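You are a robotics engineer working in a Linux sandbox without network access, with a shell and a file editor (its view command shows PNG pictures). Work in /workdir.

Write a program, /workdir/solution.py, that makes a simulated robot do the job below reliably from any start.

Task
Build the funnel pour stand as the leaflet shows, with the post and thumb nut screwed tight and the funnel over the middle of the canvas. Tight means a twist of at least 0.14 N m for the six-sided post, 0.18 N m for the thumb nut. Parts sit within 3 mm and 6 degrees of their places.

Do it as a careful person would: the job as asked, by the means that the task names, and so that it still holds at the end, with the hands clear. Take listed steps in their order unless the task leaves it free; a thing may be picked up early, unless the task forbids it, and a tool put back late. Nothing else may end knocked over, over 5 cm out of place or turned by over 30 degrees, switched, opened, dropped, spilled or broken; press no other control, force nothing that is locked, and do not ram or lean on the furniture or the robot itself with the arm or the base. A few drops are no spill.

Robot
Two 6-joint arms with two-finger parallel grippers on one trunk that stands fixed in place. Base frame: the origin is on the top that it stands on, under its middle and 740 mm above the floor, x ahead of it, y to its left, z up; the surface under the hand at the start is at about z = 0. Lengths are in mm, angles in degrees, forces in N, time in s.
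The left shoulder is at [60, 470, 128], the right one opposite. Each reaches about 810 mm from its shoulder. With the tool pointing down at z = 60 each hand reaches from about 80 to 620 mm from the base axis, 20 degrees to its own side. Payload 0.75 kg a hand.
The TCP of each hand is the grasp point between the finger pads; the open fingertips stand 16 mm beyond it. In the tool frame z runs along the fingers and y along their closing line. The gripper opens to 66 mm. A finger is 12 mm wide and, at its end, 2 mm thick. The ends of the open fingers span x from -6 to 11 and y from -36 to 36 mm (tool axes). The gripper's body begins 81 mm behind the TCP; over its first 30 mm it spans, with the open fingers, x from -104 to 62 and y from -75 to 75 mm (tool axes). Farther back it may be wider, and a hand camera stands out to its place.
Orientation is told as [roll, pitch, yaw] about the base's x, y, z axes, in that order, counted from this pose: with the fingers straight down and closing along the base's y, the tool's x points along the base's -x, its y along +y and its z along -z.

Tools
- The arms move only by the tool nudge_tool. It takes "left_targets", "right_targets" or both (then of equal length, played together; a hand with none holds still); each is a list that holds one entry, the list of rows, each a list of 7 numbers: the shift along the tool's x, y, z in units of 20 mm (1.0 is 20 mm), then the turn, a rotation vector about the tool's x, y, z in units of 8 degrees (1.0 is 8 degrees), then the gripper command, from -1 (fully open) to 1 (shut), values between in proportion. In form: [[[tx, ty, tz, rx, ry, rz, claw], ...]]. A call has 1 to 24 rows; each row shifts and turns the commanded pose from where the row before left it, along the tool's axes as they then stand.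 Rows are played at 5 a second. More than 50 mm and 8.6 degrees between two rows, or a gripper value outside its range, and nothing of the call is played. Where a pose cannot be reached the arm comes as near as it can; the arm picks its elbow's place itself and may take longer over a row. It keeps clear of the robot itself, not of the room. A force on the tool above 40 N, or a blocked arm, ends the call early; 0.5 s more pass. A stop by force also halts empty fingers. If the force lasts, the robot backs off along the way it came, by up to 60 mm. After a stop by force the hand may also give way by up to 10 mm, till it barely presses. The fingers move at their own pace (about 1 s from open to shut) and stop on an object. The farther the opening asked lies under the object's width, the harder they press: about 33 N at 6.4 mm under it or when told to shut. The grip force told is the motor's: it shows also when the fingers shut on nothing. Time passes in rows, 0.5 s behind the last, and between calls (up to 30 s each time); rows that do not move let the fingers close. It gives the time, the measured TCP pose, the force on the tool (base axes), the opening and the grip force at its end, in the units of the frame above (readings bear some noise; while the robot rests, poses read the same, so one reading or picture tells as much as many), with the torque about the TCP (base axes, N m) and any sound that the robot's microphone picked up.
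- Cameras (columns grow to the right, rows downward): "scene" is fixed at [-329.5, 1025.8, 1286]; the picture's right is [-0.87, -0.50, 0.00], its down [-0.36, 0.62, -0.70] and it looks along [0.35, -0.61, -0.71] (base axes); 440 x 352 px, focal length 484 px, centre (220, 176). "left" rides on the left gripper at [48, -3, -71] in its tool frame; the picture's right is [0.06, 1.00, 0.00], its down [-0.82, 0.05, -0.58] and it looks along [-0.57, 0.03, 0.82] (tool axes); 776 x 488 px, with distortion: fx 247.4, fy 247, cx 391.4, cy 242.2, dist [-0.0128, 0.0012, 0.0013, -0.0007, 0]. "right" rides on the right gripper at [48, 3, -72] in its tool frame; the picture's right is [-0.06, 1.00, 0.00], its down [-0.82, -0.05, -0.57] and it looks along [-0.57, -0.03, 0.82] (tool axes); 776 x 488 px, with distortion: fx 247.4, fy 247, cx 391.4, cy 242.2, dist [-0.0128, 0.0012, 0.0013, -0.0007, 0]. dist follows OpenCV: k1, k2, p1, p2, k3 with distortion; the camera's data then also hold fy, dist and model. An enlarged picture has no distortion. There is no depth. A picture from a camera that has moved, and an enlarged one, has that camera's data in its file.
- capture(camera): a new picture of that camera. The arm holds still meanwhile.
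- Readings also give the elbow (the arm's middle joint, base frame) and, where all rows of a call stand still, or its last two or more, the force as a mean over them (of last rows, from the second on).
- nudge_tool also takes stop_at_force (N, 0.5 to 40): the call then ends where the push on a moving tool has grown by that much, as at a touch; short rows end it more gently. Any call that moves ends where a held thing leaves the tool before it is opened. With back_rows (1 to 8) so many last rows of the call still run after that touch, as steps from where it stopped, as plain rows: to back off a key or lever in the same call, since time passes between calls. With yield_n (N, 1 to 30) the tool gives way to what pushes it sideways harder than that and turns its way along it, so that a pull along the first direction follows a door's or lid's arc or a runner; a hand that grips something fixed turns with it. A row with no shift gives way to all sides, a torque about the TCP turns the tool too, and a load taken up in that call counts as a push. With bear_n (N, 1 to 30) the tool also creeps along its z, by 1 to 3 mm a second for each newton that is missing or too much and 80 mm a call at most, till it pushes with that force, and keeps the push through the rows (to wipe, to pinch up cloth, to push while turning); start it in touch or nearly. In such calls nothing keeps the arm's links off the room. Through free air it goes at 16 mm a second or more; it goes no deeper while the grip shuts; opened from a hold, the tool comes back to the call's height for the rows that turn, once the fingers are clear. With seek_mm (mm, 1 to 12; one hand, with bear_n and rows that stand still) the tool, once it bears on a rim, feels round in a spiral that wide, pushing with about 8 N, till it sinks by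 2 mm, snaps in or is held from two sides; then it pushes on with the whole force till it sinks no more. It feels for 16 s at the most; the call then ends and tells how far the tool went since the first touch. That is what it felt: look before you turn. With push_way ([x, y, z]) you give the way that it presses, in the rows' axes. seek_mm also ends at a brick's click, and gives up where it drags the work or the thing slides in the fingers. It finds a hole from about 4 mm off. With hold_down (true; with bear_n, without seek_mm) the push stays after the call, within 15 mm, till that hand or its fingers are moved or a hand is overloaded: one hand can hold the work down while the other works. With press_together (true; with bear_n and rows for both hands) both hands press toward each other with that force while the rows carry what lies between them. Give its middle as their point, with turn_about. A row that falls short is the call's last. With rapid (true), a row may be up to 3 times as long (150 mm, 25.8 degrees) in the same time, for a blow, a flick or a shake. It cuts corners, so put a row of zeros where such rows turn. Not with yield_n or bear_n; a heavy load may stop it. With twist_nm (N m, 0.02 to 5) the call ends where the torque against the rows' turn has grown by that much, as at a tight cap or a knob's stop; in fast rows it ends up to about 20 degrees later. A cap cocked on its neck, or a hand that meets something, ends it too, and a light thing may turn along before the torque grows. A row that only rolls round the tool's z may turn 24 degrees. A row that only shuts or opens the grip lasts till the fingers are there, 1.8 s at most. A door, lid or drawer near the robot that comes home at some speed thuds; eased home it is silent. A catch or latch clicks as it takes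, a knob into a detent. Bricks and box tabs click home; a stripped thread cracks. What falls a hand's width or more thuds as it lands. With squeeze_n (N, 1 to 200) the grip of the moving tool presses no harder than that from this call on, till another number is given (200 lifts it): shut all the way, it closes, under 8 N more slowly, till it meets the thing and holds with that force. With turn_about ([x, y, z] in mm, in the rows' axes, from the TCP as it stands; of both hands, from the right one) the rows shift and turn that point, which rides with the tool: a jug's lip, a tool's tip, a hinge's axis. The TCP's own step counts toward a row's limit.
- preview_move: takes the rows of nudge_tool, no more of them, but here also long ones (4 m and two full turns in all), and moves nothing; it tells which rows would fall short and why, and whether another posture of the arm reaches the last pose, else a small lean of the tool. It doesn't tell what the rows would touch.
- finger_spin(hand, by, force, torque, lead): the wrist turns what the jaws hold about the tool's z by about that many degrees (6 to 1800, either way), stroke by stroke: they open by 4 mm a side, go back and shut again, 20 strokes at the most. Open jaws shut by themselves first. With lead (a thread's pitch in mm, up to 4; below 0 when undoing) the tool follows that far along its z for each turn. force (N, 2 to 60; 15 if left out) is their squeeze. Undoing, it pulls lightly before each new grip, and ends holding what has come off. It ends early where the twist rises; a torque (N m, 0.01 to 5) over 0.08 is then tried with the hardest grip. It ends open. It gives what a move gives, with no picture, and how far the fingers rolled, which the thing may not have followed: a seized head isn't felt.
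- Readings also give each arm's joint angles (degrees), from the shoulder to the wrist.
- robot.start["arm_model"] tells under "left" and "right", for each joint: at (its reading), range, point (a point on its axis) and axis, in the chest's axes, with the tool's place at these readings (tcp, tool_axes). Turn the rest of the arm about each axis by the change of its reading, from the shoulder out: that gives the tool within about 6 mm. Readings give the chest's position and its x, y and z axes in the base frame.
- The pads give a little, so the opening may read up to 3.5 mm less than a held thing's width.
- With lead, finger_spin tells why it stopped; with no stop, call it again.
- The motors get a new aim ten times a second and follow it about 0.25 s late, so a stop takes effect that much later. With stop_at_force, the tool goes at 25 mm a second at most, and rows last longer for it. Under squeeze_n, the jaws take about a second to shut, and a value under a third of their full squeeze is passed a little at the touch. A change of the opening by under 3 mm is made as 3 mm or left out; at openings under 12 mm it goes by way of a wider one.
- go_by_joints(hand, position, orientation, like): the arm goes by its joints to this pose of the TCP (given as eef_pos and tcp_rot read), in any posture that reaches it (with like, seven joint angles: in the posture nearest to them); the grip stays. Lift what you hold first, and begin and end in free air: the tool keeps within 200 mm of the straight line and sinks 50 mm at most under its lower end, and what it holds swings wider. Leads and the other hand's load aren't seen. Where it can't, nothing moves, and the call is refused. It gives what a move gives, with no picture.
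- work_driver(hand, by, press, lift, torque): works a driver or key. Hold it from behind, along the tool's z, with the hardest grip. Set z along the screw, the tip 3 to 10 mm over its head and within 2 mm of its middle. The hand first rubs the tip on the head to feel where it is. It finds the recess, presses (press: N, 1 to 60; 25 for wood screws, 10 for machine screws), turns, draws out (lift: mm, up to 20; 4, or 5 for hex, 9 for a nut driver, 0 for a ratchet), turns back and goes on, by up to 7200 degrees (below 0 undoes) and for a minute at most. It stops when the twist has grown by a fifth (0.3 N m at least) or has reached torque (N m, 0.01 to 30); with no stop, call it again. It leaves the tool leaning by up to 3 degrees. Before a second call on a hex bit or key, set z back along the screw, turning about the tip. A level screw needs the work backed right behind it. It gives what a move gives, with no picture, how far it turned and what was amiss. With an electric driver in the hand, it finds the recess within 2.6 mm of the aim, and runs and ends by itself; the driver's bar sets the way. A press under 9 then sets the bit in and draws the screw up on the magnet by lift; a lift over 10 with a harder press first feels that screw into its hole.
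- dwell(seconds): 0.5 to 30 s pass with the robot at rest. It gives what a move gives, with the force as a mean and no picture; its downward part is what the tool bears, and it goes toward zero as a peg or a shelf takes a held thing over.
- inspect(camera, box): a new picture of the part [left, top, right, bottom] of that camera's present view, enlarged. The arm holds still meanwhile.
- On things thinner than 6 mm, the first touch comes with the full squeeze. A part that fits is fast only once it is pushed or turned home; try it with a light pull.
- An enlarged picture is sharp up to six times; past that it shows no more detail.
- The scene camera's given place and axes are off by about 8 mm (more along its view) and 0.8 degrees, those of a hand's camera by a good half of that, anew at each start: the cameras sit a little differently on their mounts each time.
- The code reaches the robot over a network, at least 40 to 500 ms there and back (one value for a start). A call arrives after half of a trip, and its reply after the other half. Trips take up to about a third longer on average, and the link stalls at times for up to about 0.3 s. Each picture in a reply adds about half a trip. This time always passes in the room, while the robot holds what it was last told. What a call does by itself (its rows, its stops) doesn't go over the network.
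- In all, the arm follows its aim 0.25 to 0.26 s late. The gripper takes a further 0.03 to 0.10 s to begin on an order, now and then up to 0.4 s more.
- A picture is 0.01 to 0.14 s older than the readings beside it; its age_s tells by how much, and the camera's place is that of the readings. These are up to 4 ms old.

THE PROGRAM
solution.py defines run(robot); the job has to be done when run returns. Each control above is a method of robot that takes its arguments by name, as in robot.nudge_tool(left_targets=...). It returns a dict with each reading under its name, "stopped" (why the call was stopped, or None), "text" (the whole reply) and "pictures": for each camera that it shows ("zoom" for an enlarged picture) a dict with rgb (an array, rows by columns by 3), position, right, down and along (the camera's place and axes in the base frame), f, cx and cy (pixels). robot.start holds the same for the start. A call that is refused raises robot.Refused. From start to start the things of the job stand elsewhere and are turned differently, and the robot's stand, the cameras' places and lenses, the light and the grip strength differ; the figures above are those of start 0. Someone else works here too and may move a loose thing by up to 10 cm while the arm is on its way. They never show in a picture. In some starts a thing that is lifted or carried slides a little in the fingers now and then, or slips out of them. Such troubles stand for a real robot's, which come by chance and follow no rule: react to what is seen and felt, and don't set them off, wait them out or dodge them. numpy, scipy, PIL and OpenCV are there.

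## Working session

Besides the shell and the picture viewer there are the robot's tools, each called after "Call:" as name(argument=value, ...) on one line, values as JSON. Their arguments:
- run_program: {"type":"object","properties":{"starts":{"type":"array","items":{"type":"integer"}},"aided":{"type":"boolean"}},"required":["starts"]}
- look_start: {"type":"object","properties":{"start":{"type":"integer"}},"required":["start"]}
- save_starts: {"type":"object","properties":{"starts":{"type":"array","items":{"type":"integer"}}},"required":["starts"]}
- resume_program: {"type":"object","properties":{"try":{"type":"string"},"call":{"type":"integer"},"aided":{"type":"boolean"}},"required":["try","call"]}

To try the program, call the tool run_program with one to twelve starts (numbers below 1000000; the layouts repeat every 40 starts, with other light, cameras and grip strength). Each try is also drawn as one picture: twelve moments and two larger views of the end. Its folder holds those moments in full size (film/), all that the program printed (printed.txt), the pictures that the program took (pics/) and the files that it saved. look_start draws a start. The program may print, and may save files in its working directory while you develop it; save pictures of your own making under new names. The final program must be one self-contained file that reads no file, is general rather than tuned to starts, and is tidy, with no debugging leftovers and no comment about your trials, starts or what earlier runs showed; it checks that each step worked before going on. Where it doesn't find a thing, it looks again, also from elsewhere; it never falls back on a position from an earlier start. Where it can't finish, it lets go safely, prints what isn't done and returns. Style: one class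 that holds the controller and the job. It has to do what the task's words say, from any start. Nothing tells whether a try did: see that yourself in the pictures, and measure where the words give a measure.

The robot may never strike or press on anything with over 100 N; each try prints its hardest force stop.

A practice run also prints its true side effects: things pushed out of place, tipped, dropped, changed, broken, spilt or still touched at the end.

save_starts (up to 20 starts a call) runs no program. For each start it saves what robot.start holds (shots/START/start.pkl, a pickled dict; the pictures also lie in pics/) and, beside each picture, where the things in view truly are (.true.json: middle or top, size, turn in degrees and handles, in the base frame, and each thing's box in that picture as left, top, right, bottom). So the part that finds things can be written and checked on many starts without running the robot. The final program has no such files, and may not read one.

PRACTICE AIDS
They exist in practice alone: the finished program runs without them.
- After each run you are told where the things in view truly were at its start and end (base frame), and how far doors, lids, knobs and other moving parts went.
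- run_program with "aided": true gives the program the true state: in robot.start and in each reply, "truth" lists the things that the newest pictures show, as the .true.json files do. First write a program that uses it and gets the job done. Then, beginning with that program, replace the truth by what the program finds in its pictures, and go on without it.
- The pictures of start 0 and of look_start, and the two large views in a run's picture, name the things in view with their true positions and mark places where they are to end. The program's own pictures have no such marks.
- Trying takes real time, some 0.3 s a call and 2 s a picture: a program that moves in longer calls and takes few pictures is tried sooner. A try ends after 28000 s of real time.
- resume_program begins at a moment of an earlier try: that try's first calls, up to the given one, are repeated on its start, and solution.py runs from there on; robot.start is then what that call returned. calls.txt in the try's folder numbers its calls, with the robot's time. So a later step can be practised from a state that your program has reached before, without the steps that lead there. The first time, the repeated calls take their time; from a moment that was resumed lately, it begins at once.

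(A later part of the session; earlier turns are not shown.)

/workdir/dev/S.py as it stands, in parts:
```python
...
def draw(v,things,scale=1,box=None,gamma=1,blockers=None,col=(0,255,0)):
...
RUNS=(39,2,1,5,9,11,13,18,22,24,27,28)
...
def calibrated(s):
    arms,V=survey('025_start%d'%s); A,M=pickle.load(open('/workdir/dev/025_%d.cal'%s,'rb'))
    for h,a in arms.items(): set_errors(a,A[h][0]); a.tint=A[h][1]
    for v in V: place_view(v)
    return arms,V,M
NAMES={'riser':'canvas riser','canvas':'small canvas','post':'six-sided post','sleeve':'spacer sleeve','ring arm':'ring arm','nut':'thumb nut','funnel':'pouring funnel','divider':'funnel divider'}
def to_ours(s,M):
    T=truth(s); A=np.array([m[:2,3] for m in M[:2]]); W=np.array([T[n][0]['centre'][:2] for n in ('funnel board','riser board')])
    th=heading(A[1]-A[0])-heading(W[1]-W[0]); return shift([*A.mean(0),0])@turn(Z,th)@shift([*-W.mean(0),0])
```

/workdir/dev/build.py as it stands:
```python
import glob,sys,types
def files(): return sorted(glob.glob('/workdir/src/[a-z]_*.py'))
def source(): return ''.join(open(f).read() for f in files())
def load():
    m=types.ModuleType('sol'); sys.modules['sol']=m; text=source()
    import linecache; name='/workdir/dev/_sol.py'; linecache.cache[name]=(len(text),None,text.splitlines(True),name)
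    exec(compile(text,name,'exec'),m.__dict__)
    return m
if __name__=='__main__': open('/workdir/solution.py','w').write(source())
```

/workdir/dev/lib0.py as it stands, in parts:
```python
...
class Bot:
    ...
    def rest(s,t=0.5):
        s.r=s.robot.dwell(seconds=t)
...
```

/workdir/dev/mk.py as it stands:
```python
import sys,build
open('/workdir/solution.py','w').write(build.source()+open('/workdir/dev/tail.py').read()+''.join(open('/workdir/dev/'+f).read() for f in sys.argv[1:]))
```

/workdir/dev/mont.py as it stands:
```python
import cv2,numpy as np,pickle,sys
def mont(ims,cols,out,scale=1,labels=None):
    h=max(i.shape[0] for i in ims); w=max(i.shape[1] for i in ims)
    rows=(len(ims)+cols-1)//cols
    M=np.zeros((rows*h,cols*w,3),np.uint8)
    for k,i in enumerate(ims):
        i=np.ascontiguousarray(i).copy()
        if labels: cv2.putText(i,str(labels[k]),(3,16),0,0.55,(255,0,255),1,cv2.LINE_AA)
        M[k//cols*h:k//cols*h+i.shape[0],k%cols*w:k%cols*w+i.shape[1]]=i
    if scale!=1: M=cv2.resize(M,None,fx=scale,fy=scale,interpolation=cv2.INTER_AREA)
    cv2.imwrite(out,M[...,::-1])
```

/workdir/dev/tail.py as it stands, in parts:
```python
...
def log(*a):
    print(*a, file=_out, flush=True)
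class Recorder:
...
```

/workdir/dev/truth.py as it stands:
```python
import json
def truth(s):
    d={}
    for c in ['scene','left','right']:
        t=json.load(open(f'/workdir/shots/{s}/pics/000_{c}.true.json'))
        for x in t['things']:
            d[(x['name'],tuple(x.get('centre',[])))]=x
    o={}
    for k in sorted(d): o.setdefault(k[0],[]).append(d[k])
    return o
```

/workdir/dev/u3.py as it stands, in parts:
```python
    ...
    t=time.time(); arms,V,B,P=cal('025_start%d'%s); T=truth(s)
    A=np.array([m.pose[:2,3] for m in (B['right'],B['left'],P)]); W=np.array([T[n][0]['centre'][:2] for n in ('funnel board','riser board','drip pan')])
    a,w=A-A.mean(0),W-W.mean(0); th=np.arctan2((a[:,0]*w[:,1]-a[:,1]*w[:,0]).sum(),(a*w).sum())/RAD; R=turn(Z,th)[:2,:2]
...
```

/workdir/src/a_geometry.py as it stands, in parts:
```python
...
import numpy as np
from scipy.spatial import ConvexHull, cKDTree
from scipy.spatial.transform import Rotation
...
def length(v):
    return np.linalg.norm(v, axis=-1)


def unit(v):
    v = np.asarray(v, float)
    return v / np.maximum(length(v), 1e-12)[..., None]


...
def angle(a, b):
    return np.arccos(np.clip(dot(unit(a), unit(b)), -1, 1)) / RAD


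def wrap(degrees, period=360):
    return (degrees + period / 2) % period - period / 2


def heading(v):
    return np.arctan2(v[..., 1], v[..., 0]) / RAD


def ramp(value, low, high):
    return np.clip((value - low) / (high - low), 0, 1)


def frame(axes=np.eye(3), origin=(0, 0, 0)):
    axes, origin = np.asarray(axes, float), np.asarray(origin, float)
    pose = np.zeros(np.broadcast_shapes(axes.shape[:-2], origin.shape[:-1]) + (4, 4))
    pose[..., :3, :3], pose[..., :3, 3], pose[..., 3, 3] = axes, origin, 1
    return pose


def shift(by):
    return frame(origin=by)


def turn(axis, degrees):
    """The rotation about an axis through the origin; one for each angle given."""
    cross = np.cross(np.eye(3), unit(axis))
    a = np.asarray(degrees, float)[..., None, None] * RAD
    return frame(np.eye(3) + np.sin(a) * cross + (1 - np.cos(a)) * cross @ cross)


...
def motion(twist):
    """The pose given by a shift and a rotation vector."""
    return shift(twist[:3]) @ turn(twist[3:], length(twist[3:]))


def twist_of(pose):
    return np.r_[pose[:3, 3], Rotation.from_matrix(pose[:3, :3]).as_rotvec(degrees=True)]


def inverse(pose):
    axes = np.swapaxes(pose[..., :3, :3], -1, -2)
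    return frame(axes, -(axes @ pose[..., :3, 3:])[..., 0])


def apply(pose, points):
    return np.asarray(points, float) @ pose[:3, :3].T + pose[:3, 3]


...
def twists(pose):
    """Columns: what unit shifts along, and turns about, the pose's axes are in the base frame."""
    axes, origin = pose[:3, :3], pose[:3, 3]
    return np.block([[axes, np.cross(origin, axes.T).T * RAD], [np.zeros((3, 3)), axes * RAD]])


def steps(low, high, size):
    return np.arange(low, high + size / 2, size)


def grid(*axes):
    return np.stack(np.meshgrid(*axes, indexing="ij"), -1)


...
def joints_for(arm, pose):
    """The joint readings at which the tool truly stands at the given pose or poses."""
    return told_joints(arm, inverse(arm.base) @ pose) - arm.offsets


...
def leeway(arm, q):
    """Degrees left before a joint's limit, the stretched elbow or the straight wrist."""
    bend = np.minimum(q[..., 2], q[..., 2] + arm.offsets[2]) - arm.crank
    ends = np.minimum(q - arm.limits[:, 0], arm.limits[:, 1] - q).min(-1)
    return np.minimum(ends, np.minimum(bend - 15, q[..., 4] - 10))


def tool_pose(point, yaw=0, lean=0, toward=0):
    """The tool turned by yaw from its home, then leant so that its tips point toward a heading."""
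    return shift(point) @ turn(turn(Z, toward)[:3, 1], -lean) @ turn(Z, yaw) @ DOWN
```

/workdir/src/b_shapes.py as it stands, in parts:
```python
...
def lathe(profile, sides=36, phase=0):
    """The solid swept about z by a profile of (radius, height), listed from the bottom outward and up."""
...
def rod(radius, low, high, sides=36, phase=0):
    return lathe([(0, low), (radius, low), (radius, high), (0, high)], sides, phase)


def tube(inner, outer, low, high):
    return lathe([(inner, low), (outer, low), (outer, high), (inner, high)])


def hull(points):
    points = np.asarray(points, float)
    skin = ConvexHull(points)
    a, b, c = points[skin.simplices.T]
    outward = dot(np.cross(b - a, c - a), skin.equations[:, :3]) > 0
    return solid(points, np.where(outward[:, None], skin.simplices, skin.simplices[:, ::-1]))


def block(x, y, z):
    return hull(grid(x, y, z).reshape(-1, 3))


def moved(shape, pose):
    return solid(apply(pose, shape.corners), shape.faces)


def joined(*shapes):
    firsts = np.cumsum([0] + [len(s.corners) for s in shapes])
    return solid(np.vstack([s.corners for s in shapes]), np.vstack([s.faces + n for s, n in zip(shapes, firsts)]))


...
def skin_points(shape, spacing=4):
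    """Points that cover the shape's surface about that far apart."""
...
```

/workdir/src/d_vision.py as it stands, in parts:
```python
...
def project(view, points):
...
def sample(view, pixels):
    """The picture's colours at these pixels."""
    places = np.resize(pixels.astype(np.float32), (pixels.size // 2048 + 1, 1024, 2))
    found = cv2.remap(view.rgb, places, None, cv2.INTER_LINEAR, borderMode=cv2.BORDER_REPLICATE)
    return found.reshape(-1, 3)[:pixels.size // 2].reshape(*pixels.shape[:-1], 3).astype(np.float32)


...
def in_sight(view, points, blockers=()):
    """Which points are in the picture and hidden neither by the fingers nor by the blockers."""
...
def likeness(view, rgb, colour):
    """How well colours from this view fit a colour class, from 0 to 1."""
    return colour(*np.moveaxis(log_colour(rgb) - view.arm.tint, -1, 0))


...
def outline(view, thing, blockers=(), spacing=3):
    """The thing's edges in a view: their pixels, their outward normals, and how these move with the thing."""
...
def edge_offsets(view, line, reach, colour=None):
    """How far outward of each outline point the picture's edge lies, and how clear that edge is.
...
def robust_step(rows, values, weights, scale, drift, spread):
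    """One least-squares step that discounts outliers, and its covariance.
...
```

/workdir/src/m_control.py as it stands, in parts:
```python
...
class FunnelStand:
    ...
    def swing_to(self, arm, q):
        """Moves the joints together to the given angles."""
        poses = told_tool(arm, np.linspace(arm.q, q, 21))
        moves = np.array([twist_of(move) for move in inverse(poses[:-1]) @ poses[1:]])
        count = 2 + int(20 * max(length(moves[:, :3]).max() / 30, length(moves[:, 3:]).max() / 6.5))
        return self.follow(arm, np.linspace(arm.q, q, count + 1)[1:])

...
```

```bash
cd /workdir; cat > src/c_parts.py <<'E'


# ---------------------------------------------------------------- the things of the job
# A colour class maps red, blue and light (see log_colour) to a fit from 0 to 1.

WOOD = np.array([0.09, -0.19, 5.25])
COLOURS = {
    "slate": lambda red, blue, light: ramp(blue - red, -0.2, 0.15),
    "grey": lambda red, blue, light: ramp(blue - red, -0.22, -0.08) * ramp(blue - red, 0.17, 0.1) * ramp(light, 4.2, 4.5),
    "white": lambda red, blue, light: ramp(blue - red, -0.22, -0.08) * ramp(blue - red, 0.19, 0.07) * ramp(light, 4.3, 4.8),
    "steel": lambda red, blue, light: ramp(blue - red, -0.28, -0.12) * ramp(blue - red, 0.6, 0.4),
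    "black": lambda red, blue, light: ramp(light, 4.55, 4.15) * ramp(abs(blue - red), 0.5, 0.3),
    "blue": lambda red, blue, light: ramp(blue - red, 0.35, 0.75),
    "yellow": lambda red, blue, light: ramp(red - blue * 2.5, 0.9, 1.7) * ramp(red + blue * 0.6, 0.05, -0.1),
    "red": lambda red, blue, light: ramp(red, 0.3, 0.65),
    "cloth": lambda red, blue, light: np.maximum(ramp(red, 0.25, 0.4), ramp(blue, -0.35, -0.5)),
}
FINGER = hull([(x, y, z) for z, xs, ys in ((16.5, (-3, 8), (0, 2.5)), (-44, (-27, 29), (3, 26)), (-81, (-22, 27), (5, 26)))
               for x in xs for y in ys])
FINGERS = [(side, hull(FINGER.corners * [1, side, 1])) for side in (1, -1)]
FLOOR = 8
PINS = np.array([(-60, 11, FLOOR), (60, 11, FLOOR), (-60, -61, FLOOR), (60, -61, FLOOR)], float)
STUD = np.array([0, 80, FLOOR], float)
MIDDLE = PINS.mean(0)


def make_kind(shape, colour=None, tilts=(0,), period=360, spins=(0,), levels=(1, 6)):
    """A kind of thing: its shape and colour, and the tilts, turns and heights at which it may rest."""
    skin = skin_points(shape, np.clip(shape.radius / 15, 3, 8))
    rests = [[turn(Z, yaw) @ turn(Y, tilt) @ turn(Z, spin) for yaw in np.arange(0, 360 if tilt % 180 else period, 10)
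              for spin in spins] for tilt in tilts]
    rests = [np.array([shift((level - apply(pose, shape.corners)[:, 2].min()) * Z - apply(pose, skin.mean(0)) * [1, 1, 0])
                       @ pose for pose in poses for level in levels]) for poses in rests]
    return Record(shape=shape, colour=COLOURS.get(colour), skin=skin, rests=rests)


KINDS = {
    "board": make_kind(block((-125, 125), (-110, 110), (0, 6)), "slate", period=10, levels=[0]),
    "pan": make_kind(lathe([(0, 0), (155.6, 0), (155.6, 15), (151.3, 15), (151.3, FLOOR), (0, FLOOR)], 4, 45),
                     "grey", period=90, levels=[0]),
    "pin": make_kind(lathe([(0, 0), (4, 0), (4, 10.3), (2.3, 12), (0, 12)], 20)),
    "stud": make_kind(lathe([(0, 0), (3.7, 0), (3.7, 13.2), (3, 14), (0, 14)], 20)),
    "leaflet": make_kind(hull([(x, y, z) for x, z in ((-96.5, 0), (96.5, 0), (0, 265)) for y in (-210, 210)]),
                         "white", period=10, levels=[0]),
    "holder": make_kind(tube(20.3, 29, 0, 56)),
    "block": make_kind(block((-50, 50), (-20, 20), (0, 35))),
    "peg": make_kind(rod(4, 0, 14, 12)),
    "riser": make_kind(lathe([(0, 14), (4.3, 14), (4.3, 0), (14, 0), (14, 4.5), (12.35, 4.5), (11.55, 30), (0, 30)]),
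                       "white", (0, 21, 94, 180), 10),
    "canvas": make_kind(block((-75, 75), (-50, 50), (0, 16)), "white", period=180, levels=(4, 41)),
    "post": make_kind(joined(rod(12, 0, 68, 6), lathe([(0, 68), (5, 68), (5, 137), (3.7, 137), (3.7, 151), (0, 151)], 20)),
                      "steel", (0, 90), 60, levels=[6]),
    "sleeve": make_kind(tube(5.3, 10, 0, 50), "black", (0, 72, 90), 10),
    "ring arm": make_kind(joined(tube(5.3, 12, 0, 20), moved(tube(20, 28, 0, 8), shift(105 * X)),
                                 block((10, 79), (-7, 7), (0, 8)), block((10, 71), (-4, 4), (8, 17))), "blue", (0, 180)),
    "nut": make_kind(joined(tube(4.2, 15, 5, 15), tube(4.2, 8.5, 0, 5)), "yellow", (0, 35, 90, 180), 10),
    "funnel": make_kind(lathe([(4, 0), (6, 0), (6, 18), (19.2, 40.5), (19.2, 50), (28, 50), (28, 74), (25, 74), (25, 53),
                               (17, 53), (17, 41), (4, 18)]), "red", (0, 68, 180), 10, levels=(1, 6, 12)),
    "divider": make_kind(joined(block((-23.4, 23.4), (-1.5, 1.5), (0, 21)), block((-1.5, 1.5), (-23.4, 23.4), (0, 21)),
                                lathe([(0, 21), (4, 21), (4, 29), (7, 29), (7, 43), (0, 43)], 24)),
                         "yellow", (0, 16, 115), 90, (0, 45)),
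}


def make_thing(name, pose):
    return Record(name=name, pose=pose, **vars(KINDS[name]))


def middle_of(thing):
    return apply(thing.pose, thing.shape.middle)
E
cat > src/e_find.py <<'E'


# ---------------------------------------------------------------- finding things

def votes_for(colour, points, views, blockers=()):
    """How well each point shows a colour, on average over the views that see it; 0.3 where none does."""
    flat = points.reshape(-1, 3)
    total, count = np.full(len(flat), 0.15), np.full(len(flat), 0.5)
    for view in views:
        seen = in_sight(view, flat, blockers)
        total[seen] += likeness(view, sample(view, project(view, flat[seen])), colour)
        count += seen
    return (total / count).reshape(points.shape[:-1])


def likely_spots(name, views, blockers, area, count):
    """The places in an area (x and y ranges) where the thing's colour stands out at its size."""
    kind = KINDS[name]
    cell, radius = np.clip(kind.shape.radius / 6, 4, 15), kind.shape.radius
    tops = [apply(pose, kind.shape.corners)[:, 2].max() for pose in kind.rests[0]]
    spots = grid(*(steps(low - radius, high + radius, cell) for low, high in area), np.linspace(9, 0.8 * max(tops), 4))
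    plan = votes_for(kind.colour, spots, views, blockers).max(-1) ** 2
    score = ndimage.gaussian_filter(plan, 0.4 * radius / cell) - 0.7 * ndimage.gaussian_filter(plan, 1.2 * radius / cell)
    spots = spots[:, :, 0] * [1, 1, 0]
    inside = (abs(spots[..., :2] - np.mean(area, 1)) <= np.ptp(area, 1) / 2 + cell / 2).all(-1)
    score = np.where(inside, score, 0)
    peaks = (score == ndimage.maximum_filter(score, 1 + 2 * int(0.6 * radius / cell))) & (score > 0.02)
    return spots[peaks][np.argsort(-score[peaks])[:count]]


def likely_poses(name, views, blockers, spot):
    """For each way that the thing can rest, its best pose near the spot, with a score; the best first."""
    kind = KINDS[name]
    cell, radius = max(2.5, kind.shape.radius / 18), kind.shape.radius
    outer = hull(kind.shape.corners)
    halo = skin_points(outer, 2 * cell)
    halo += 2.5 * cell * unit(halo - outer.middle)
    skin, halo = (p[np.random.default_rng(0).permutation(len(p))[:150]] for p in (kind.skin, halo))
    probes, signs = np.vstack([skin, halo]), np.r_[np.full(len(skin), 1 / len(skin)), np.full(len(halo), -0.6 / len(halo))]
    cells = [np.round((poses[:, None, :3, :3] @ probes[..., None])[..., 0] / cell + poses[:, None, :3, 3] / cell).astype(int)
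             for poses in kind.rests]
    wide, slack = max(abs(c[..., :2]).max() for c in cells), int(0.45 * radius / cell) + 2
    side = np.arange(-wide - slack, wide + slack + 1)
    volume = votes_for(kind.colour, spot + cell * grid(side, side, np.arange(max(c[..., 2].max() for c in cells) + 1)),
                       views, blockers)
    moves = grid(*[np.arange(-slack, slack + 1)] * 2, [0]).reshape(-1, 3)
    strides, found = np.array(volume.strides) // volume.itemsize, []
    for poses, places in zip(kind.rests, cells):
        index = np.maximum(places + [wide + slack, wide + slack, 0], 0) @ strides
        scores = np.array([volume.ravel()[index + move @ strides] @ signs for move in moves])
        move, pose = np.unravel_index(scores.argmax(), scores.shape)
        found.append((scores.max(), shift(spot + cell * moves[move]) @ poses[pose]))
    return sorted(found, key=lambda pair: -pair[0])


def edge_match(thing, view, blockers, reach, colour=None):
    """The thing's outline in a view, how far off the edges lie (mm), how clear they are, and a pixel's size."""
    line = outline(view, thing, blockers)
    pixel = length(view.eye - middle_of(thing)) / view.focus[0]
    offsets, clear = edge_offsets(view, line, max(reach / pixel, 1.5), colour)
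    line.wrench *= pixel
    return line, offsets * pixel, clear, pixel


def fit(thing, views, blockers, spread, reach=4, axes=np.eye(3)):
    """Moves the thing onto its outline in the views: first by colour, then by any edge.

    The spread tells how unsure its place and turn are, along and about the axes; the reach how far to search.
    """
    drift, spread = np.zeros(6), np.asarray(spread, float)
    coarse = [(size, thing.colour) for size in (25, 15, 10, 7, 5, 4, 3, 2) if size <= reach]
    for size, colour in coarse + [(2, None), (1.3, None), (0.8, None), (0.6, None)]:
        centre, rows, values, weights = frame(axes, middle_of(thing)), [], [], []
        for view in views:
            line, offsets, clear, pixel = edge_match(thing, view, blockers, size, colour)
            noise = max(size / 4, 0.4 * pixel)
            rows.append(line.wrench @ twists(centre) / noise), values.append(offsets / noise), weights.append(0.15 * clear)
        step, _ = robust_step(np.vstack(rows), np.concatenate(values), np.concatenate(weights), 1, drift, spread)
        thing.pose = centre @ motion(step) @ inverse(centre) @ thing.pose
        drift += step
    return drift


def support(thing, views, blockers):
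    """What share of the thing's edges the views show, and how well its colour fills just its silhouette."""
    edges, fills = [np.zeros(10)], [np.zeros(10)]
    for view in views:
        line, offsets, clear, pixel = edge_match(thing, view, blockers, 1)
        edges.append(np.sqrt(clear) * np.exp(-(offsets / max(0.6, 0.8 * pixel)) ** 2))
        if thing.colour:
            across = max(1.2 / pixel, 1.5) * line.normals[line.limb]
            inner, outer = (likeness(view, sample(view, line.pixels[line.limb] + way * across), thing.colour) for way in (-1, 1))
            fills.append(inner - outer)
    return np.concatenate(edges).mean(), np.concatenate(fills).mean()


def find(name, views, blockers, area, tries=3):
    """The best match for a thing within an area, with its support as thing.score; None if nothing is like it."""
    guesses = [guess for spot in likely_spots(name, views, blockers, area, tries)
               for guess in likely_poses(name, views, blockers, spot)]
    guesses.sort(key=lambda pair: -pair[0])
    things = [make_thing(name, pose) for score, pose in guesses[:5] if score > max(0.15, 0.6 * guesses[0][0])]
    for thing in things:
        fit(thing, views, blockers, (8, 8, 4, 8, 8, 15), max(5, thing.shape.radius / 10))
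        thing.score = support(thing, views, blockers)
    return max(things, key=lambda thing: sum(thing.score), default=None)
E
sed -i 's/^from scipy.spatial import ConvexHull/from scipy import ndimage\nfrom scipy.spatial import ConvexHull/' src/a_geometry.py
cd dev; cat > u6.py <<'E'
from S import *
def err(t,T,F):
    best=None
    for x in T.get({**NAMES,'leaflet':'funnel stand leaflet'}[t.name],[]):
        d=middle_of(t)-apply(F,x['centre'])
        if best is None or length(d)<length(best[0]): best=d,angle(t.pose[:3,2],Z)-x['tilt']
    return best or (np.full(3,np.nan),0)
for s in [int(x) for x in sys.argv[1:]] or RUNS:
    arms,V,M=calibrated(s); F=to_ours(s,M); T=truth(s); t0=time.time()
    things=[make_thing('pan',M[2]),make_thing('holder',M[0]@shift([75,60,6]))]; out=[]
    for n,side in [('leaflet',0),('canvas',1),('post',-1),('funnel',-1),('ring arm',-1),('divider',-1),('nut',-1),('sleeve',-1)]+[('riser',1)]*4:
        t1=time.time(); b=M[int(side>0)][:3,3]
        vs=[v for v in V if v.arm.side==side or not side]
        area=np.array([[b[0]-230,b[0]+210],[b[1]-200,b[1]+200]]) if side else np.array([[520,720],[-150,150]])
        t=find(n,vs,things[1:],area)
        if t is None: out.append(n+' NONE'); continue
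        things.append(t); d,a=err(t,T,F); out.append('%s%s %.2f/%.2f %.0fs'%(n[:4],'' if length(d)<2.5 and abs(a)<4 else ' BAD%s/%.0f'%(d.round(),a),*t.score,time.time()-t1))
    print(s,' | '.join(out),flush=True)
    pickle.dump([(t.name,t.pose) for t in things],open('025_%d.things'%s,'wb'))
E
export OMP_NUM_THREADS=1; time python3 u6.py 39 1 & python3 u6.py 24 28; wait
```

```text
39 leaf BAD[ 46. -37.  -7.]/3 0.14/0.02 1s | canv 0.82/0.86 1s | post 0.60/0.26 3s | funn 0.73/0.86 3s | ring 0.67/0.80 1s | divi 0.71/0.66 4s | nut 0.72/0.81 2s | slee 0.69/0.66 3s | rise 0.70/0.89 2s | rise 0.68/0.85 2s | rise BAD[-147.    5.   -0.]/0 0.70/0.71 2s | rise 0.64/0.68 2s
24 leaf BAD[ 202. -161.    1.]/12 0.16/0.17 1s | canv 0.83/0.76 1s | post BAD[-5. -1. -2.]/5 0.33/0.23 3s | funn 0.56/0.90 4s | ring 0.68/0.84 1s | divi 0.66/0.66 4s | nut 0.61/0.53 3s | slee 0.61/0.66 2s | rise 0.65/0.74 2s | rise 0.63/0.61 2s | rise 0.66/0.62 2s | rise BAD[0. 0. 1.]/-57 0.40/0.68 2s
1 leaf BAD[6. 1. 1.]/2 0.50/0.56 1s | canv 0.87/0.84 1s | post BAD[-134.  243.  -67.]/89 0.25/0.27 4s | funn 0.64/0.94 4s | ring 0.71/0.84 2s | divi 0.78/0.66 4s | nut BAD[-0. -0.  0.]/5 0.68/0.61 2s | slee 0.68/0.67 2s | rise 0.68/0.86 2s | rise 0.66/0.85 2s | rise 0.69/0.73 2s | rise BAD[ 98. -85.  -5.]/95 0.36/0.62 2s
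28 leaf BAD[ 5. -1.  1.]/2 0.47/0.49 1s | canv 0.87/0.90 1s | post 0.59/0.32 4s | funn 0.64/0.84 4s | ring 0.65/0.80 1s | divi 0.68/0.65 3s | nut BAD[-0. -2.  1.]/6 0.61/0.56 2s | slee 0.60/0.65 2s | rise 0.69/0.87 2s | rise 0.72/0.82 2s | rise 0.66/0.87 2s | rise 0.69/0.82 2s
real	0m51.072s
user	0m46.700s
sys	0m3.477s
```

```bash
cd /workdir/dev; cat >> S.py <<'E'
def found(s): return [make_thing(n,p) for n,p in pickle.load(open('/workdir/dev/025_%d.things'%s,'rb'))]
E
cat > u7.py <<'E'
from S import *
ims=[]
for s,c in ((1,[259,136,12]),(24,[446,461,12])):
    arms,V,M=calibrated(s); F=to_ours(s,M); th=found(s); c=apply(F,c)
    for v in V:
        if v.arm.side>0:
            u=project(v,c); r=int(40*247/length(c-v.eye)); ims.append(draw(v,th[-1:],80/r,[u[0]-r,u[1]-r,int(u[0]-r)+2*r,int(u[1]-r)+2*r]))
mont(ims,10,'../pics/a.png')
E
python3 u7.py
```

```text
(no output)
```

View /workdir/pics/a.png

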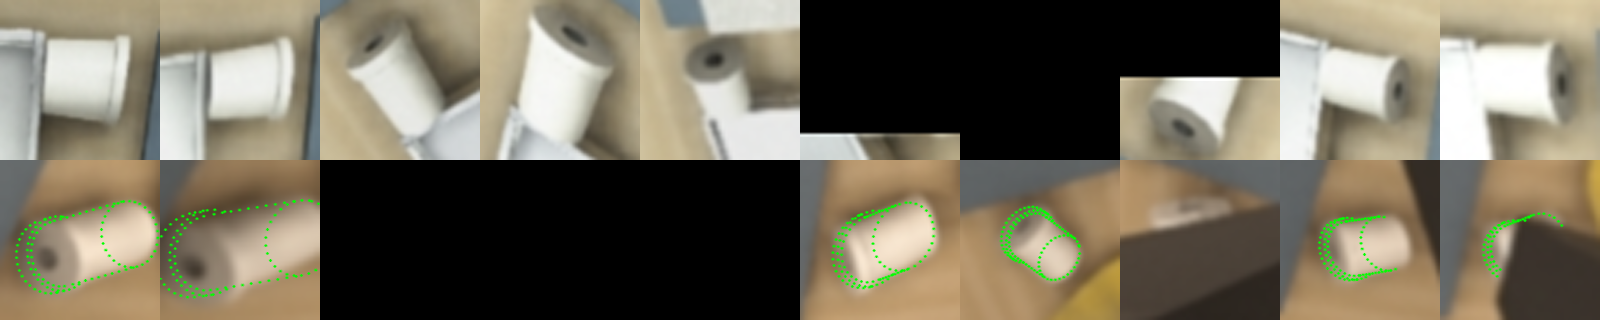

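```bash
cd /workdir; python3 - <<'E'
p='src/c_parts.py'; s=open(p).read()
s=s.replace('''    rests = [[turn(Z, yaw) @ turn(Y, tilt) @ turn(Z, spin) for yaw in np.arange(0, 360 if tilt % 180 else period, 10)
              for spin in spins] for tilt in tilts]
''','''    rests = [[turn(Z, yaw) @ turn(Y, tilt) @ turn(Z, spin) for yaw in yaws for spin in spins] for tilt in tilts
             for yaws in (np.arange(0, 360, 10).reshape(4, -1) if tilt % 180 else [np.arange(0, period, 10)])]
''')
s=s.replace('''    "pan": make_kind(lathe([(0, 0), (155.6, 0), (155.6, 15), (151.3, 15), (151.3, FLOOR), (0, FLOOR)], 4, 45),
                     "grey", period=90, levels=[0]),
    "pin": make_kind(lathe([(0, 0), (4, 0), (4, 10.3), (2.3, 12), (0, 12)], 20)),
    "stud": make_kind(lathe([(0, 0), (3.7, 0), (3.7, 13.2), (3, 14), (0, 14)], 20)),
''','''    "tray": make_kind(TRAY, "grey", period=90, levels=[0]),
    "pegs": make_kind(PEGS),
    "pan": make_kind(joined(TRAY, PEGS), "grey"),
''')
s=s.replace('''MIDDLE = PINS.mean(0)
''','''MIDDLE = PINS.mean(0)
TRAY = lathe([(0, 0), (155.6, 0), (155.6, 15), (151.3, 15), (151.3, FLOOR), (0, FLOOR)], 4, 45)
PEGS = joined(*(moved(lathe([(0, 0), (4, 0), (4, 10.3), (2.3, 12), (0, 12)], 16), shift(pin)) for pin in PINS),
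              moved(lathe([(0, 0), (3.7, 0), (3.7, 13.2), (3, 14), (0, 14)], 16), shift(STUD)))
''')
open(p,'w').write(s)
p='src/e_find.py'; s=open(p).read()
s=s[:s.index('def find(')]+'''def best_views(views, point, blockers, count=6):
    views = [view for view in views if in_sight(view, point + 12 * np.r_[np.eye(3), -np.eye(3)], blockers).sum() > 1]
    return sorted(views, key=lambda view: length(view.eye - point) / view.focus[0])[:count]


def find(name, views, blockers, spots, poses=()):
    """The best match for a thing near the spots or at the poses, its support as thing.score; None if there is none."""
    guesses = sorted((guess for spot in spots for guess in likely_poses(name, views, blockers, spot)), key=lambda g: -g[0])
    poses = [*poses, *(pose for score, pose in guesses[:8] if score > max(0.15, 0.7 * guesses[0][0]))]
    things = []
    for thing in [make_thing(name, pose) for pose in poses]:
        near = best_views(views, middle_of(thing), blockers)
        if near:
            fit(thing, near, blockers, (8, 8, 4, 8, 8, 15), max(5, thing.shape.radius / 10))
            thing.score = support(thing, near, blockers)
            things.append(thing)
    return max(things, key=lambda thing: 2 * thing.score[0] + thing.score[1], default=None)


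def find_cloths(views, things):
    """Points that fill the cloths on the table, as far as the views let them be told from empty space."""
    spots = grid(steps(100, 620, 12), steps(-720, 720, 12), steps(6, 102, 12))
    filled = np.logical_and.accumulate(votes_for(COLOURS["cloth"], spots, views) > 0.65, axis=2)
    patches, count = ndimage.label(ndimage.binary_opening(filled[..., 0], np.ones((2, 2))))
    wide = np.isin(patches, np.flatnonzero(np.bincount(patches.ravel()) > 50)) & (patches > 0)
    return spots[filled & wide[..., None]]
'''
open(p,'w').write(s)
E
cd dev; cat > u6.py <<'E'
from S import *
def err(t,T,F):
    best=None
    for x in T.get({**NAMES,'leaflet':'funnel stand leaflet'}[t.name],[]):
        d=middle_of(t)-apply(F,x['centre'])
        if best is None or length(d)<length(best[0]): best=d,angle(t.pose[:3,2],Z)-x['tilt']
    return best or (np.full(3,np.nan),0)
FLAT=(50,50,.01,.01,.01,5)
for s in [int(x) for x in sys.argv[1:]] or RUNS:
    arms,V,M=calibrated(s); F=to_ours(s,M); T=truth(s); t0=time.time(); out=[]
    def rep(t):
        d,a=err(t,T,F); out.append('%s%s %.2f/%.2f'%(t.name[:4],'' if length(d)<2.5 and abs(a)<7 else ' BAD%s/%.0f'%(d.round(),a),*t.score))
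    sc=[support(make_thing('pegs',M[2]@turn(Z,y)),best_views(V,M[2][:3,3],[]),[])[0] for y in (0,90,180,270)]; pan=make_thing('pan',M[2]@turn(Z,90*np.argmax(sc)))
    out.append('pan %s %.0f'%(np.sort(sc)[2:].round(2),wrap(heading(pan.pose[:3,0])-T['drip pan'][0]['yaw'])))
    t=make_thing('leaflet',likely_poses('leaflet',V,[],np.array([600,0,0]))[0][1]); fit(t,V,[],FLAT,25); t.score=support(t,V,[]); rep(t)
    things=[pan,make_thing('holder',M[0]@shift([75,60,6])),t]
    cover=Record(shape=block((-110,110),(-110,110),(0,35)),pose=pan.pose)
    t=make_thing('post',M[0]@shift([90,-80,6])); t.colour=None; vs=best_views(V,middle_of(t),[]); fit(t,vs,things,(2,2,.1,.1,.1,5)); t.score=support(t,vs,things); rep(t); things.append(t)
    for n,side in [('canvas',1),('funnel',-1),('ring arm',-1),('divider',-1),('nut',-1),('sleeve',-1)]+[('riser',1)]*4:
        t1=time.time(); b=M[int(side>0)][:3,3]
        vs=[v for v in V if v.arm.side==side or not side]
        area=np.array([[b[0]-230,b[0]+210],[b[1]-200,b[1]+200]])
        bl=[cover]+things[1:]
        t=find(n,vs,bl,likely_spots(n,vs,bl,area,3))
        if t is None: out.append(n+' NONE'); continue
        things.append(t); rep(t)
    C=find_cloths(V,things); out.append('cloth '+' '.join('%d %s %s'%(len(c),c.min(0),c.max(0)) if len(c) else 'NONE' for c in (C[C[:,1]<0],C[C[:,1]>0])))
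    print(s,'%.0fs'%(time.time()-t0),' | '.join(out),flush=True)
    pickle.dump([(t.name,t.pose) for t in things],open('025_%d.things'%s,'wb'))
E
export OMP_NUM_THREADS=1; time python3 u6.py 39 1 2 5 9 11 & python3 u6.py 24 28 13 18 22 27; wait
```

```text
39 22s pan [0.14 0.51] -1 | leaf BAD[ 3. -1. -0.]/0 0.42/0.52 | post 0.60/0.00 | canv 0.85/0.86 | funn 0.75/0.88 | ring 0.67/0.79 | divi 0.72/0.67 | nut 0.73/0.81 | slee 0.68/0.63 | rise 0.70/0.88 | rise 0.67/0.85 | rise BAD[-147.    5.    0.]/0 0.70/0.73 | rise 0.63/0.69 | cloth 1513 [ 160. -696.    6.] [ 376. -432.  102.] 805 [208. 432.   6.] [400. 636. 102.]
24 24s pan [0.13 0.46] 1 | leaf BAD[69.  1. -0.]/0 0.28/0.09 | post 0.56/0.00 | canv 0.84/0.76 | funn 0.57/0.89 | ring 0.69/0.83 | divi 0.67/0.68 | nut BAD[-1. -1.  0.]/8 0.57/0.60 | slee 0.61/0.66 | rise 0.66/0.72 | rise 0.68/0.63 | rise 0.62/0.60 | rise BAD[0. 0. 1.]/-57 0.40/0.68 | cloth 1406 [ 232. -612.    6.] [ 424. -372.  102.] 946 [232. 492.   6.] [424. 708. 102.]
1 25s pan [0.16 0.52] 0 | leaf BAD[ 4.  1. -0.]/0 0.42/0.56 | post 0.61/0.00 | canv 0.90/0.84 | funn 0.64/0.93 | ring 0.70/0.83 | divi 0.80/0.65 | nut BAD[-1.  0.  0.]/17 0.56/0.64 | slee 0.68/0.65 | rise 0.69/0.84 | rise 0.68/0.86 | rise 0.70/0.73 | rise 0.67/0.58 | cloth 1441 [ 220. -684.    6.] [ 424. -420.  102.] 962 [244. 432.   6.] [424. 636. 102.]
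28 23s pan [0.11 0.45] 1 | leaf BAD[ 4. -1. -0.]/0 0.40/0.50 | post 0.59/0.00 | canv 0.87/0.89 | funn 0.63/0.84 | ring 0.64/0.79 | divi 0.69/0.64 | nut 0.61/0.56 | slee 0.59/0.64 | rise 0.70/0.87 | rise 0.72/0.82 | rise 0.67/0.87 | rise 0.68/0.83 | cloth 1341 [ 232. -720.    6.] [ 424. -516.  102.] 1042 [232. 336.   6.] [436. 540. 102.]
13 21s pan [0.14 0.53] -0 | leaf BAD[149. 177.  -0.]/0 0.16/0.01 | post 0.60/0.00 | canv 0.80/0.83 | funn 0.83/0.87 | ring 0.75/0.85 | divi 0.77/0.61 | nut 0.74/0.73 | slee 0.75/0.45 | rise 0.68/0.84 | rise 0.68/0.84 | rise 0.68/0.84 | rise 0.67/0.67 | cloth 1501 [ 160. -684.    6.] [ 376. -420.  102.] 960 [184. 444.   6.] [388. 648. 102.]
2 23s pan [0.15 0.5 ] -0 | leaf BAD[ 4. -1. -0.]/0 0.36/0.51 | post 0.55/0.00 | canv 0.80/0.79 | funn 0.57/0.85 | ring 0.67/0.77 | divi 0.67/0.64 | nut BAD[-1.  1.  1.]/40 0.46/0.73 | slee 0.62/0.51 | rise 0.69/0.81 | rise 0.67/0.75 | rise 0.66/0.71 | rise 0.63/0.67 | cloth 1475 [ 160. -684.    6.] [ 376. -420.  102.] 1031 [196. 432.   6.] [388. 648. 102.]
18 20s pan [0.17 0.56] 1 | leaf BAD[ 3.  0. -0.]/0 0.39/0.55 | post 0.60/0.00 | canv 0.81/0.87 | funn 0.77/0.90 | ring 0.69/0.80 | divi 0.74/0.67 | nut 0.73/0.77 | slee 0.78/0.80 | rise 0.72/0.89 | rise 0.69/0.84 | rise 0.68/0.86 | rise 0.69/0.72 | cloth 1499 [ 172. -684.    6.] [ 376. -420.  102.] 913 [196. 444.   6.] [388. 648. 102.]
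5 22s pan [0.13 0.48] 0 | leaf BAD[ 4. -1. -0.]/0 0.37/0.52 | post 0.61/0.00 | canv 0.77/0.76 | funn 0.64/0.90 | ring 0.67/0.84 | divi 0.74/0.60 | nut 0.65/0.76 | slee 0.71/0.38 | rise 0.63/0.73 | rise 0.61/0.68 | rise 0.60/0.66 | rise 0.60/0.64 | cloth 1523 [ 220. -720.    6.] [ 424. -468.  102.] 1015 [244. 384.   6.] [448. 576. 102.]
22 21s pan [0.13 0.46] -0 | leaf BAD[ 3. -0. -0.]/0 0.38/0.51 | post 0.54/0.00 | canv 0.80/0.75 | funn 0.72/0.81 | ring 0.63/0.76 | divi 0.70/0.53 | nut 0.63/0.35 | slee BAD[ 2. -2. -2.]/-4 0.63/0.70 | rise 0.64/0.77 | rise 0.62/0.82 | rise 0.63/0.64 | rise 0.62/0.52 | cloth 1429 [ 148. -720.    6.] [ 364. -480.  102.] 978 [196. 384.   6.] [400. 588. 102.]
9 20s pan [0.18 0.55] -0 | leaf BAD[ 4. -1. -0.]/0 0.40/0.49 | post 0.60/0.00 | canv 0.85/0.86 | funn 0.69/0.87 | ring 0.72/0.88 | divi 0.76/0.77 | nut 0.75/0.84 | slee 0.74/0.87 | rise 0.64/0.85 | rise 0.68/0.73 | rise 0.64/0.77 | rise 0.66/0.59 | cloth 1460 [ 220. -684.    6.] [ 412. -420.  102.] 1007 [244. 432.   6.] [436. 648. 102.]
27 22s pan [0.16 0.48] 1 | leaf BAD[ 4. -0. -0.]/0 0.42/0.54 | post 0.63/0.00 | canv 0.84/0.88 | funn 0.62/0.91 | ring 0.65/0.83 | divi 0.73/0.72 | nut 0.62/0.72 | slee 0.64/0.72 | rise 0.68/0.85 | rise 0.67/0.80 | rise 0.69/0.84 | rise 0.60/0.82 | cloth 1457 [ 220. -720.    6.] [ 424. -468.  102.] 1009 [232. 384.   6.] [436. 588. 102.]
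11 23s pan [0.16 0.51] 0 | leaf BAD[ 4. -0. -0.]/0 0.38/0.48 | post 0.47/0.00 | canv 0.84/0.88 | funn 0.55/0.88 | ring 0.60/0.76 | divi 0.66/0.56 | nut 0.59/0.79 | slee 0.63/0.81 | rise 0.71/0.85 | rise 0.70/0.89 | rise 0.71/0.74 | rise 0.70/0.69 | cloth 1519 [ 208. -684.    6.] [ 412. -420.  102.] 985 [244. 432.   6.] [424. 648. 102.]
real	2m16.071s
user	2m7.803s
sys	0m6.873s
```

```bash
cd /workdir/dev; cat ../runs/024_start39/out.txt | cut -c1-170 | head -12; cat > p12.py <<'E'
def run(robot):
    J=FunnelStand(Recorder(robot)); L,R=J.arms
    J.swing_to(R,joints_for(R,tool_pose([200,-330,250]))); J.swing_to(L,joints_for(L,tool_pose([260,60,200])))
    first=True
    def ok(T):
        nonlocal first
        if leeway(L,joints_for(L,T))<0: return 'x'
        m=twist_of(inverse(L.tool)@T); rep=robot.preview_move(left_targets=[[[*(m[:3]/20).tolist(),*(m[3:]/8).tolist(),-1]]])
        return rep['text']
    texts={}
    for y in (0,-60,60):
      for yaw,lean,toward in ((0,0,0),(90,0,0),(-90,0,0),(-170,0,0),(0,20,180),(-90,20,180),(0,20,-90),(0,20,0),(-90,35,-120)):
        row=''
        for x in range(70,200,10):
            t=ok(tool_pose([x,y,45],yaw,lean,toward)); key=''.join(c for c in t if not c.isdigit())[:90]
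            if key not in texts: texts[key]=(len(texts),t)
            row+=str(texts[key][0]) if t!='x' else 'x'
        log(y,yaw,lean,toward,row)
    for k,t in texts.values(): log(k,t[:400])
E
python3 mk.py p12.py
```

```text
#6 ring held tcp [207.44  -3.82 141.04] z [ 0.   -0.01 -1.  ] miss [ 0.94  0.05 -3.51] F [ -4.  -11.7   0. ] T [ 0.52 -0.04 -0.02] gap 55.2 12.6
#7 moved tcp [207.16 -11.6  142.1 ] z [-0.01 -0.   -1.  ] miss [ 0.94  0.76 -2.44] F [ 5.4 15.9 -1.2] T [ 0.25 -0.08 -0.02] gap 55.2 12.7
#8 moved tcp [207.27 -12.4  142.21] z [-0.01 -0.   -1.  ] miss [ 1.05 -0.04 -2.34] F [ 7.  23.5 -1.5] T [0.06 0.06 0.02] gap 55.2 12.4
#9 moved tcp [207.   -13.24 142.44] z [ 0.01 -0.   -1.  ] miss [ 0.78 -0.88 -2.11] F [ 6.3 15.6 -4.5] T [0.36 0.01 0.07] gap 55.2 12.6
#10 moved tcp [206.9  -13.34 143.04] z [ 0.01 -0.   -1.  ] miss [ 0.68 -0.98 -1.51] F [  6.9  17.6 -10.7] T [-0.04 -0.1   0.2 ] gap 55.2 12.6
ring [310.72 -14.94 127.01] -5.90
[-0.53 -0.13 -0.24  0.27  0.86  1.49] [0.33 0.85 0.41]
```

Call:
run_program(starts=[39])

```text
start 39: the program ran to its end; ended at 85 s after 342 calls; force stops 0; side effects: none; picture: runs/026_start39/film.png
truly, at the start (base frame, mm): drip pan middle [305.0, 10.0, 11.0], turned -90.0 degrees; canvas riser middle [352.0, 229.0, 21.0], turned -71.0 degrees; canvas riser middle [393.0, 322.0, 21.0], turned 126.0 degrees; canvas riser middle [358.0, 174.0, 21.0], turned 178.0 degrees; small canvas middle [275.0, 275.0, 49.0], turned -90.0 degrees; spacer sleeve middle [416.0, -262.0, 31.0], turned 179.0 degrees; ring arm middle [285.0, -300.0, 16.0], turned -90.0 degrees; pouring funnel middle [439.0, -111.0, 20.0], turned 169.0 degrees; funnel divider middle [288.0, -225.0, 28.0], turned -119.0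 degrees; six-sided post middle [405.0, -335.0, 82.0], turned 90.0 degrees; thumb nut middle [183.0, -232.0, 11.0], turned -86.0 degrees; funnel board middle [315.0, -255.0, 31.0], turned -90.0 degrees; funnel stand leaflet middle [585.0, 10.0, 133.0], turned -90.0 degrees; riser board middle [315.0, 275.0, 21.0], turned -90.0 degrees; red painting t-shirt middle [256.0, -529.0, 35.0], its own corners (two of the hem, then the upper outer ends) [[196.0, -553.0, 1.0], [247.0, -506.0, 1.0], [362.0, -540.0, 1.0], [280.0, -568.0, 1.0]], the middle of its top edge [272.0, -550.0, 77.0], 17% lying open
truly, at the end (base frame, mm): drip pan middle [305.0, 10.0, 11.0], turned -90.0 degrees; canvas riser middle [352.0, 229.0, 21.0], turned -71.0 degrees; canvas riser middle [393.0, 322.0, 21.0], turned 126.0 degrees; canvas riser middle [358.0, 174.0, 21.0], turned 178.0 degrees; small canvas middle [275.0, 275.0, 49.0], turned -90.0 degrees; spacer sleeve middle [416.0, -262.0, 31.0], turned 179.0 degrees; ring arm middle [285.0, -300.0, 16.0], turned -90.0 degrees; pouring funnel middle [439.0, -111.0, 20.0], turned 169.0 degrees; funnel divider middle [288.0, -225.0, 28.0], turned -119.0 degrees; six-sided post middle [405.0, -335.0, 82.0], turned 90.0 degrees; thumb nut middle [183.0, -232.0, 11.0], turned -86.0 degrees; funnel board middle [315.0, -255.0, 31.0], turned -90.0 degrees; red painting t-shirt middle [256.0, -529.0, 35.0], its own corners (two of the hem, then the upper outer ends) [[196.0, -553.0, 1.0], [247.0, -506.0, 1.0], [362.0, -540.0, 1.0], [280.0, -568.0, 1.0]], the middle of its top edge [272.0, -550.0, 77.0], 17% lying open; riser board middle [315.0, 275.0, 21.0], turned -90.0 degrees; funnel stand leaflet middle [585.0, 10.0, 133.0], turned -90.0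 degrees
```

```bash
cd /workdir; cat runs/026_start39/out.txt; python3 - <<'E'
import cv2
im=cv2.imread('/workdir/shots/39/pics/000_scene.png'); cv2.imwrite('/workdir/pics/a.png',cv2.resize(im,None,fx=2,fy=2,interpolation=cv2.INTER_CUBIC))
E
```

```text
0 0 0 0 0000000000000
0 90 0 0 xxxx000000000
0 -90 0 0 2200000000000
0 -170 0 0 2222000000000
0 0 20 180 0000000000000
0 -90 20 180 2000000000000
0 0 20 -90 0000000000000
0 0 20 0 2220000000000
0 -90 35 -120 2000000000000
-60 0 0 0 0000000000000
-60 90 0 0 xxxx000000000
-60 -90 0 0 0000000000000
-60 -170 0 0 0000000000000
-60 0 20 180 0000000000000
-60 -90 20 180 0000000000000
-60 0 20 -90 0000000000000
-60 0 20 0 2000000000000
-60 -90 35 -120 0000000000000
60 0 0 0 0000000000000
60 90 0 0 xxx0000000000
60 -90 0 0 0000000000000
60 -170 0 0 2220000000000
60 0 20 180 0000000000000
60 -90 20 180 0000000000000
60 0 20 -90 0000000000000
60 0 20 0 2000000000000
60 -90 35 -120 0000000000000
0 every row is in reach
1 x
2 left hand would fall short: row 1 (row 1: the arm would meet the robot's body; short by 20.0 mm and 7.0 degrees; no clear posture reaches the last pose from here)
```

```bash
cd /workdir; grep -l "" runs/01[3-7]*/out.txt; for r in 013_start39 014_start39 ; do echo $r; cut -c1-260 runs/$r/out.txt | head -24; done
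```

```text
runs/013_start39/out.txt
runs/014_start39/out.txt
runs/015_start39/out.txt
runs/017_start39/out.txt
013_start39
#1 swing tcp [200.18 330.1  254.63] z [ 0.01 -0.01 -1.  ] miss [0.18 0.1  4.63] F [ 3.9 -5.4  6.2] T [ 0.06  0.29 -0.02] gap 66.0 0.0
#47 swing tcp [195.69   9.72  89.13] z [ 0.    0.01 -1.  ] miss [-0.81 -0.28  3.13] F [ -2.8 -10.2  -0.3] T [ 0.   -0.12  0.01] gap 23.6 0.1
#51 hover tcp [196.47   9.61  45.72] z [ 0. -0. -1.] miss [-0.03 -0.39 -0.28] F [-0.6 -2.2 -2.9] T [-0.14 -0.05  0.02] gap 23.6 0.1
014_start39
#1 swing tcp [199.85 329.88 254.55] z [ 0.01 -0.01 -1.  ] miss [-0.15 -0.12  4.55] F [ 3.9 -5.4  6.4] T [ 0.1   0.33 -0.01] gap 66.0 0.0
#3 swing tcp [193.19   9.86  84.54] z [-0.01 -0.   -1.  ] miss [-3.31 -0.14 -1.46] F [ -2.7 -12.3  -0.6] T [-0.26  0.01  0.02] gap 23.6 0.1
#7 hover tcp [197.16  10.    45.11] z [ 0. -0. -1.] miss [ 0.66  0.   -0.89] F [ 1.   1.2 -2.7] T [-0.33  0.02  0.06] gap 23.6 0.1
#10 down tcp [196.31  11.08  28.29] z [ 0.    0.01 -1.  ] miss [-0.19  1.08  2.29] F [0.6 1.9 4.3] T [-0.37  0.02  0.03] gap 23.6 0.0
#11 shut tcp [196.82  10.34  25.26] z [-0.  0. -1.] miss [ 0.32  0.34 -0.74] F [ 0.8 -1.9  2.3] T [0.2  0.03 0.03] gap 3.8 33.0
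   >> right joints allow a turn about the tool's z of: [190.0, -150.0]
#14 drag tcp [195.93   8.6   25.45] z [ 0.02  0.02 -1.  ] miss [19.43  1.6  -0.55] F [11.5 19.1 -5. ] T [0.08 0.12 0.29] gap 4.0 33.0
   >> right joints allow a turn about the tool's z of: [190.0, -150.0]
#15 drag tcp [183.98  -1.02  25.89] z [ 0.02 -0.01 -1.  ] miss [27.48 -5.02 -0.11] F [18.9 14.9 -6. ] T [0.08 0.   0.52] gap 4.4 33.4
   >> right joints allow a turn about the tool's z of: [180.0, -160.0]
#16 drag tcp [155.6   -2.29  26.21] z [ 0.01 -0.01 -1.  ] miss [19.1  -3.29  0.21] F [20.9 12.1 -2.6] T [-0.47 -0.2   0.64] gap 4.4 32.1
   >> right joints allow a turn about the tool's z of: [180.0, -60.0]
#17 drag tcp [137.55  -0.48  26.63] z [ 0.01 -0.01 -1.  ] miss [21.05  1.52  0.63] F [ 18.4  14.3 -10.5] T [-0.12 -0.08  0.52] gap 4.0 32.6
   >> right hand out of reach, approached as far as the arm can: row 3 (row 3: the arm would meet the robot's body; short by 4.0 mm and 0.0 degrees) | right joints allow a turn about the tool's z of: [0.0, 0.0]
#18 drag tcp [128.53   0.51  26.76] z [ 0.   -0.01 -1.  ] miss [32.03  5.51  0.76] F [15.4  5.6 -0.5] T [-0.19 -0.2   0.28] gap 4.0 33.4
   >> right hand out of reach, approached as far as the arm can: row 1 (row 1: the arm would meet the robot's body; short by 5.0 mm and 0.0 degrees) | right joints allow a turn about the tool's z of: [0.0, 0.0]
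#21 open tcp [117.91   1.18  26.79] z [-0.01 -0.01 -1.  ] miss [21.41  6.18  0.79] F [13.1 11.5 -4.5] T [-0.37 -0.09  0.15] gap 21.6 6.1
```

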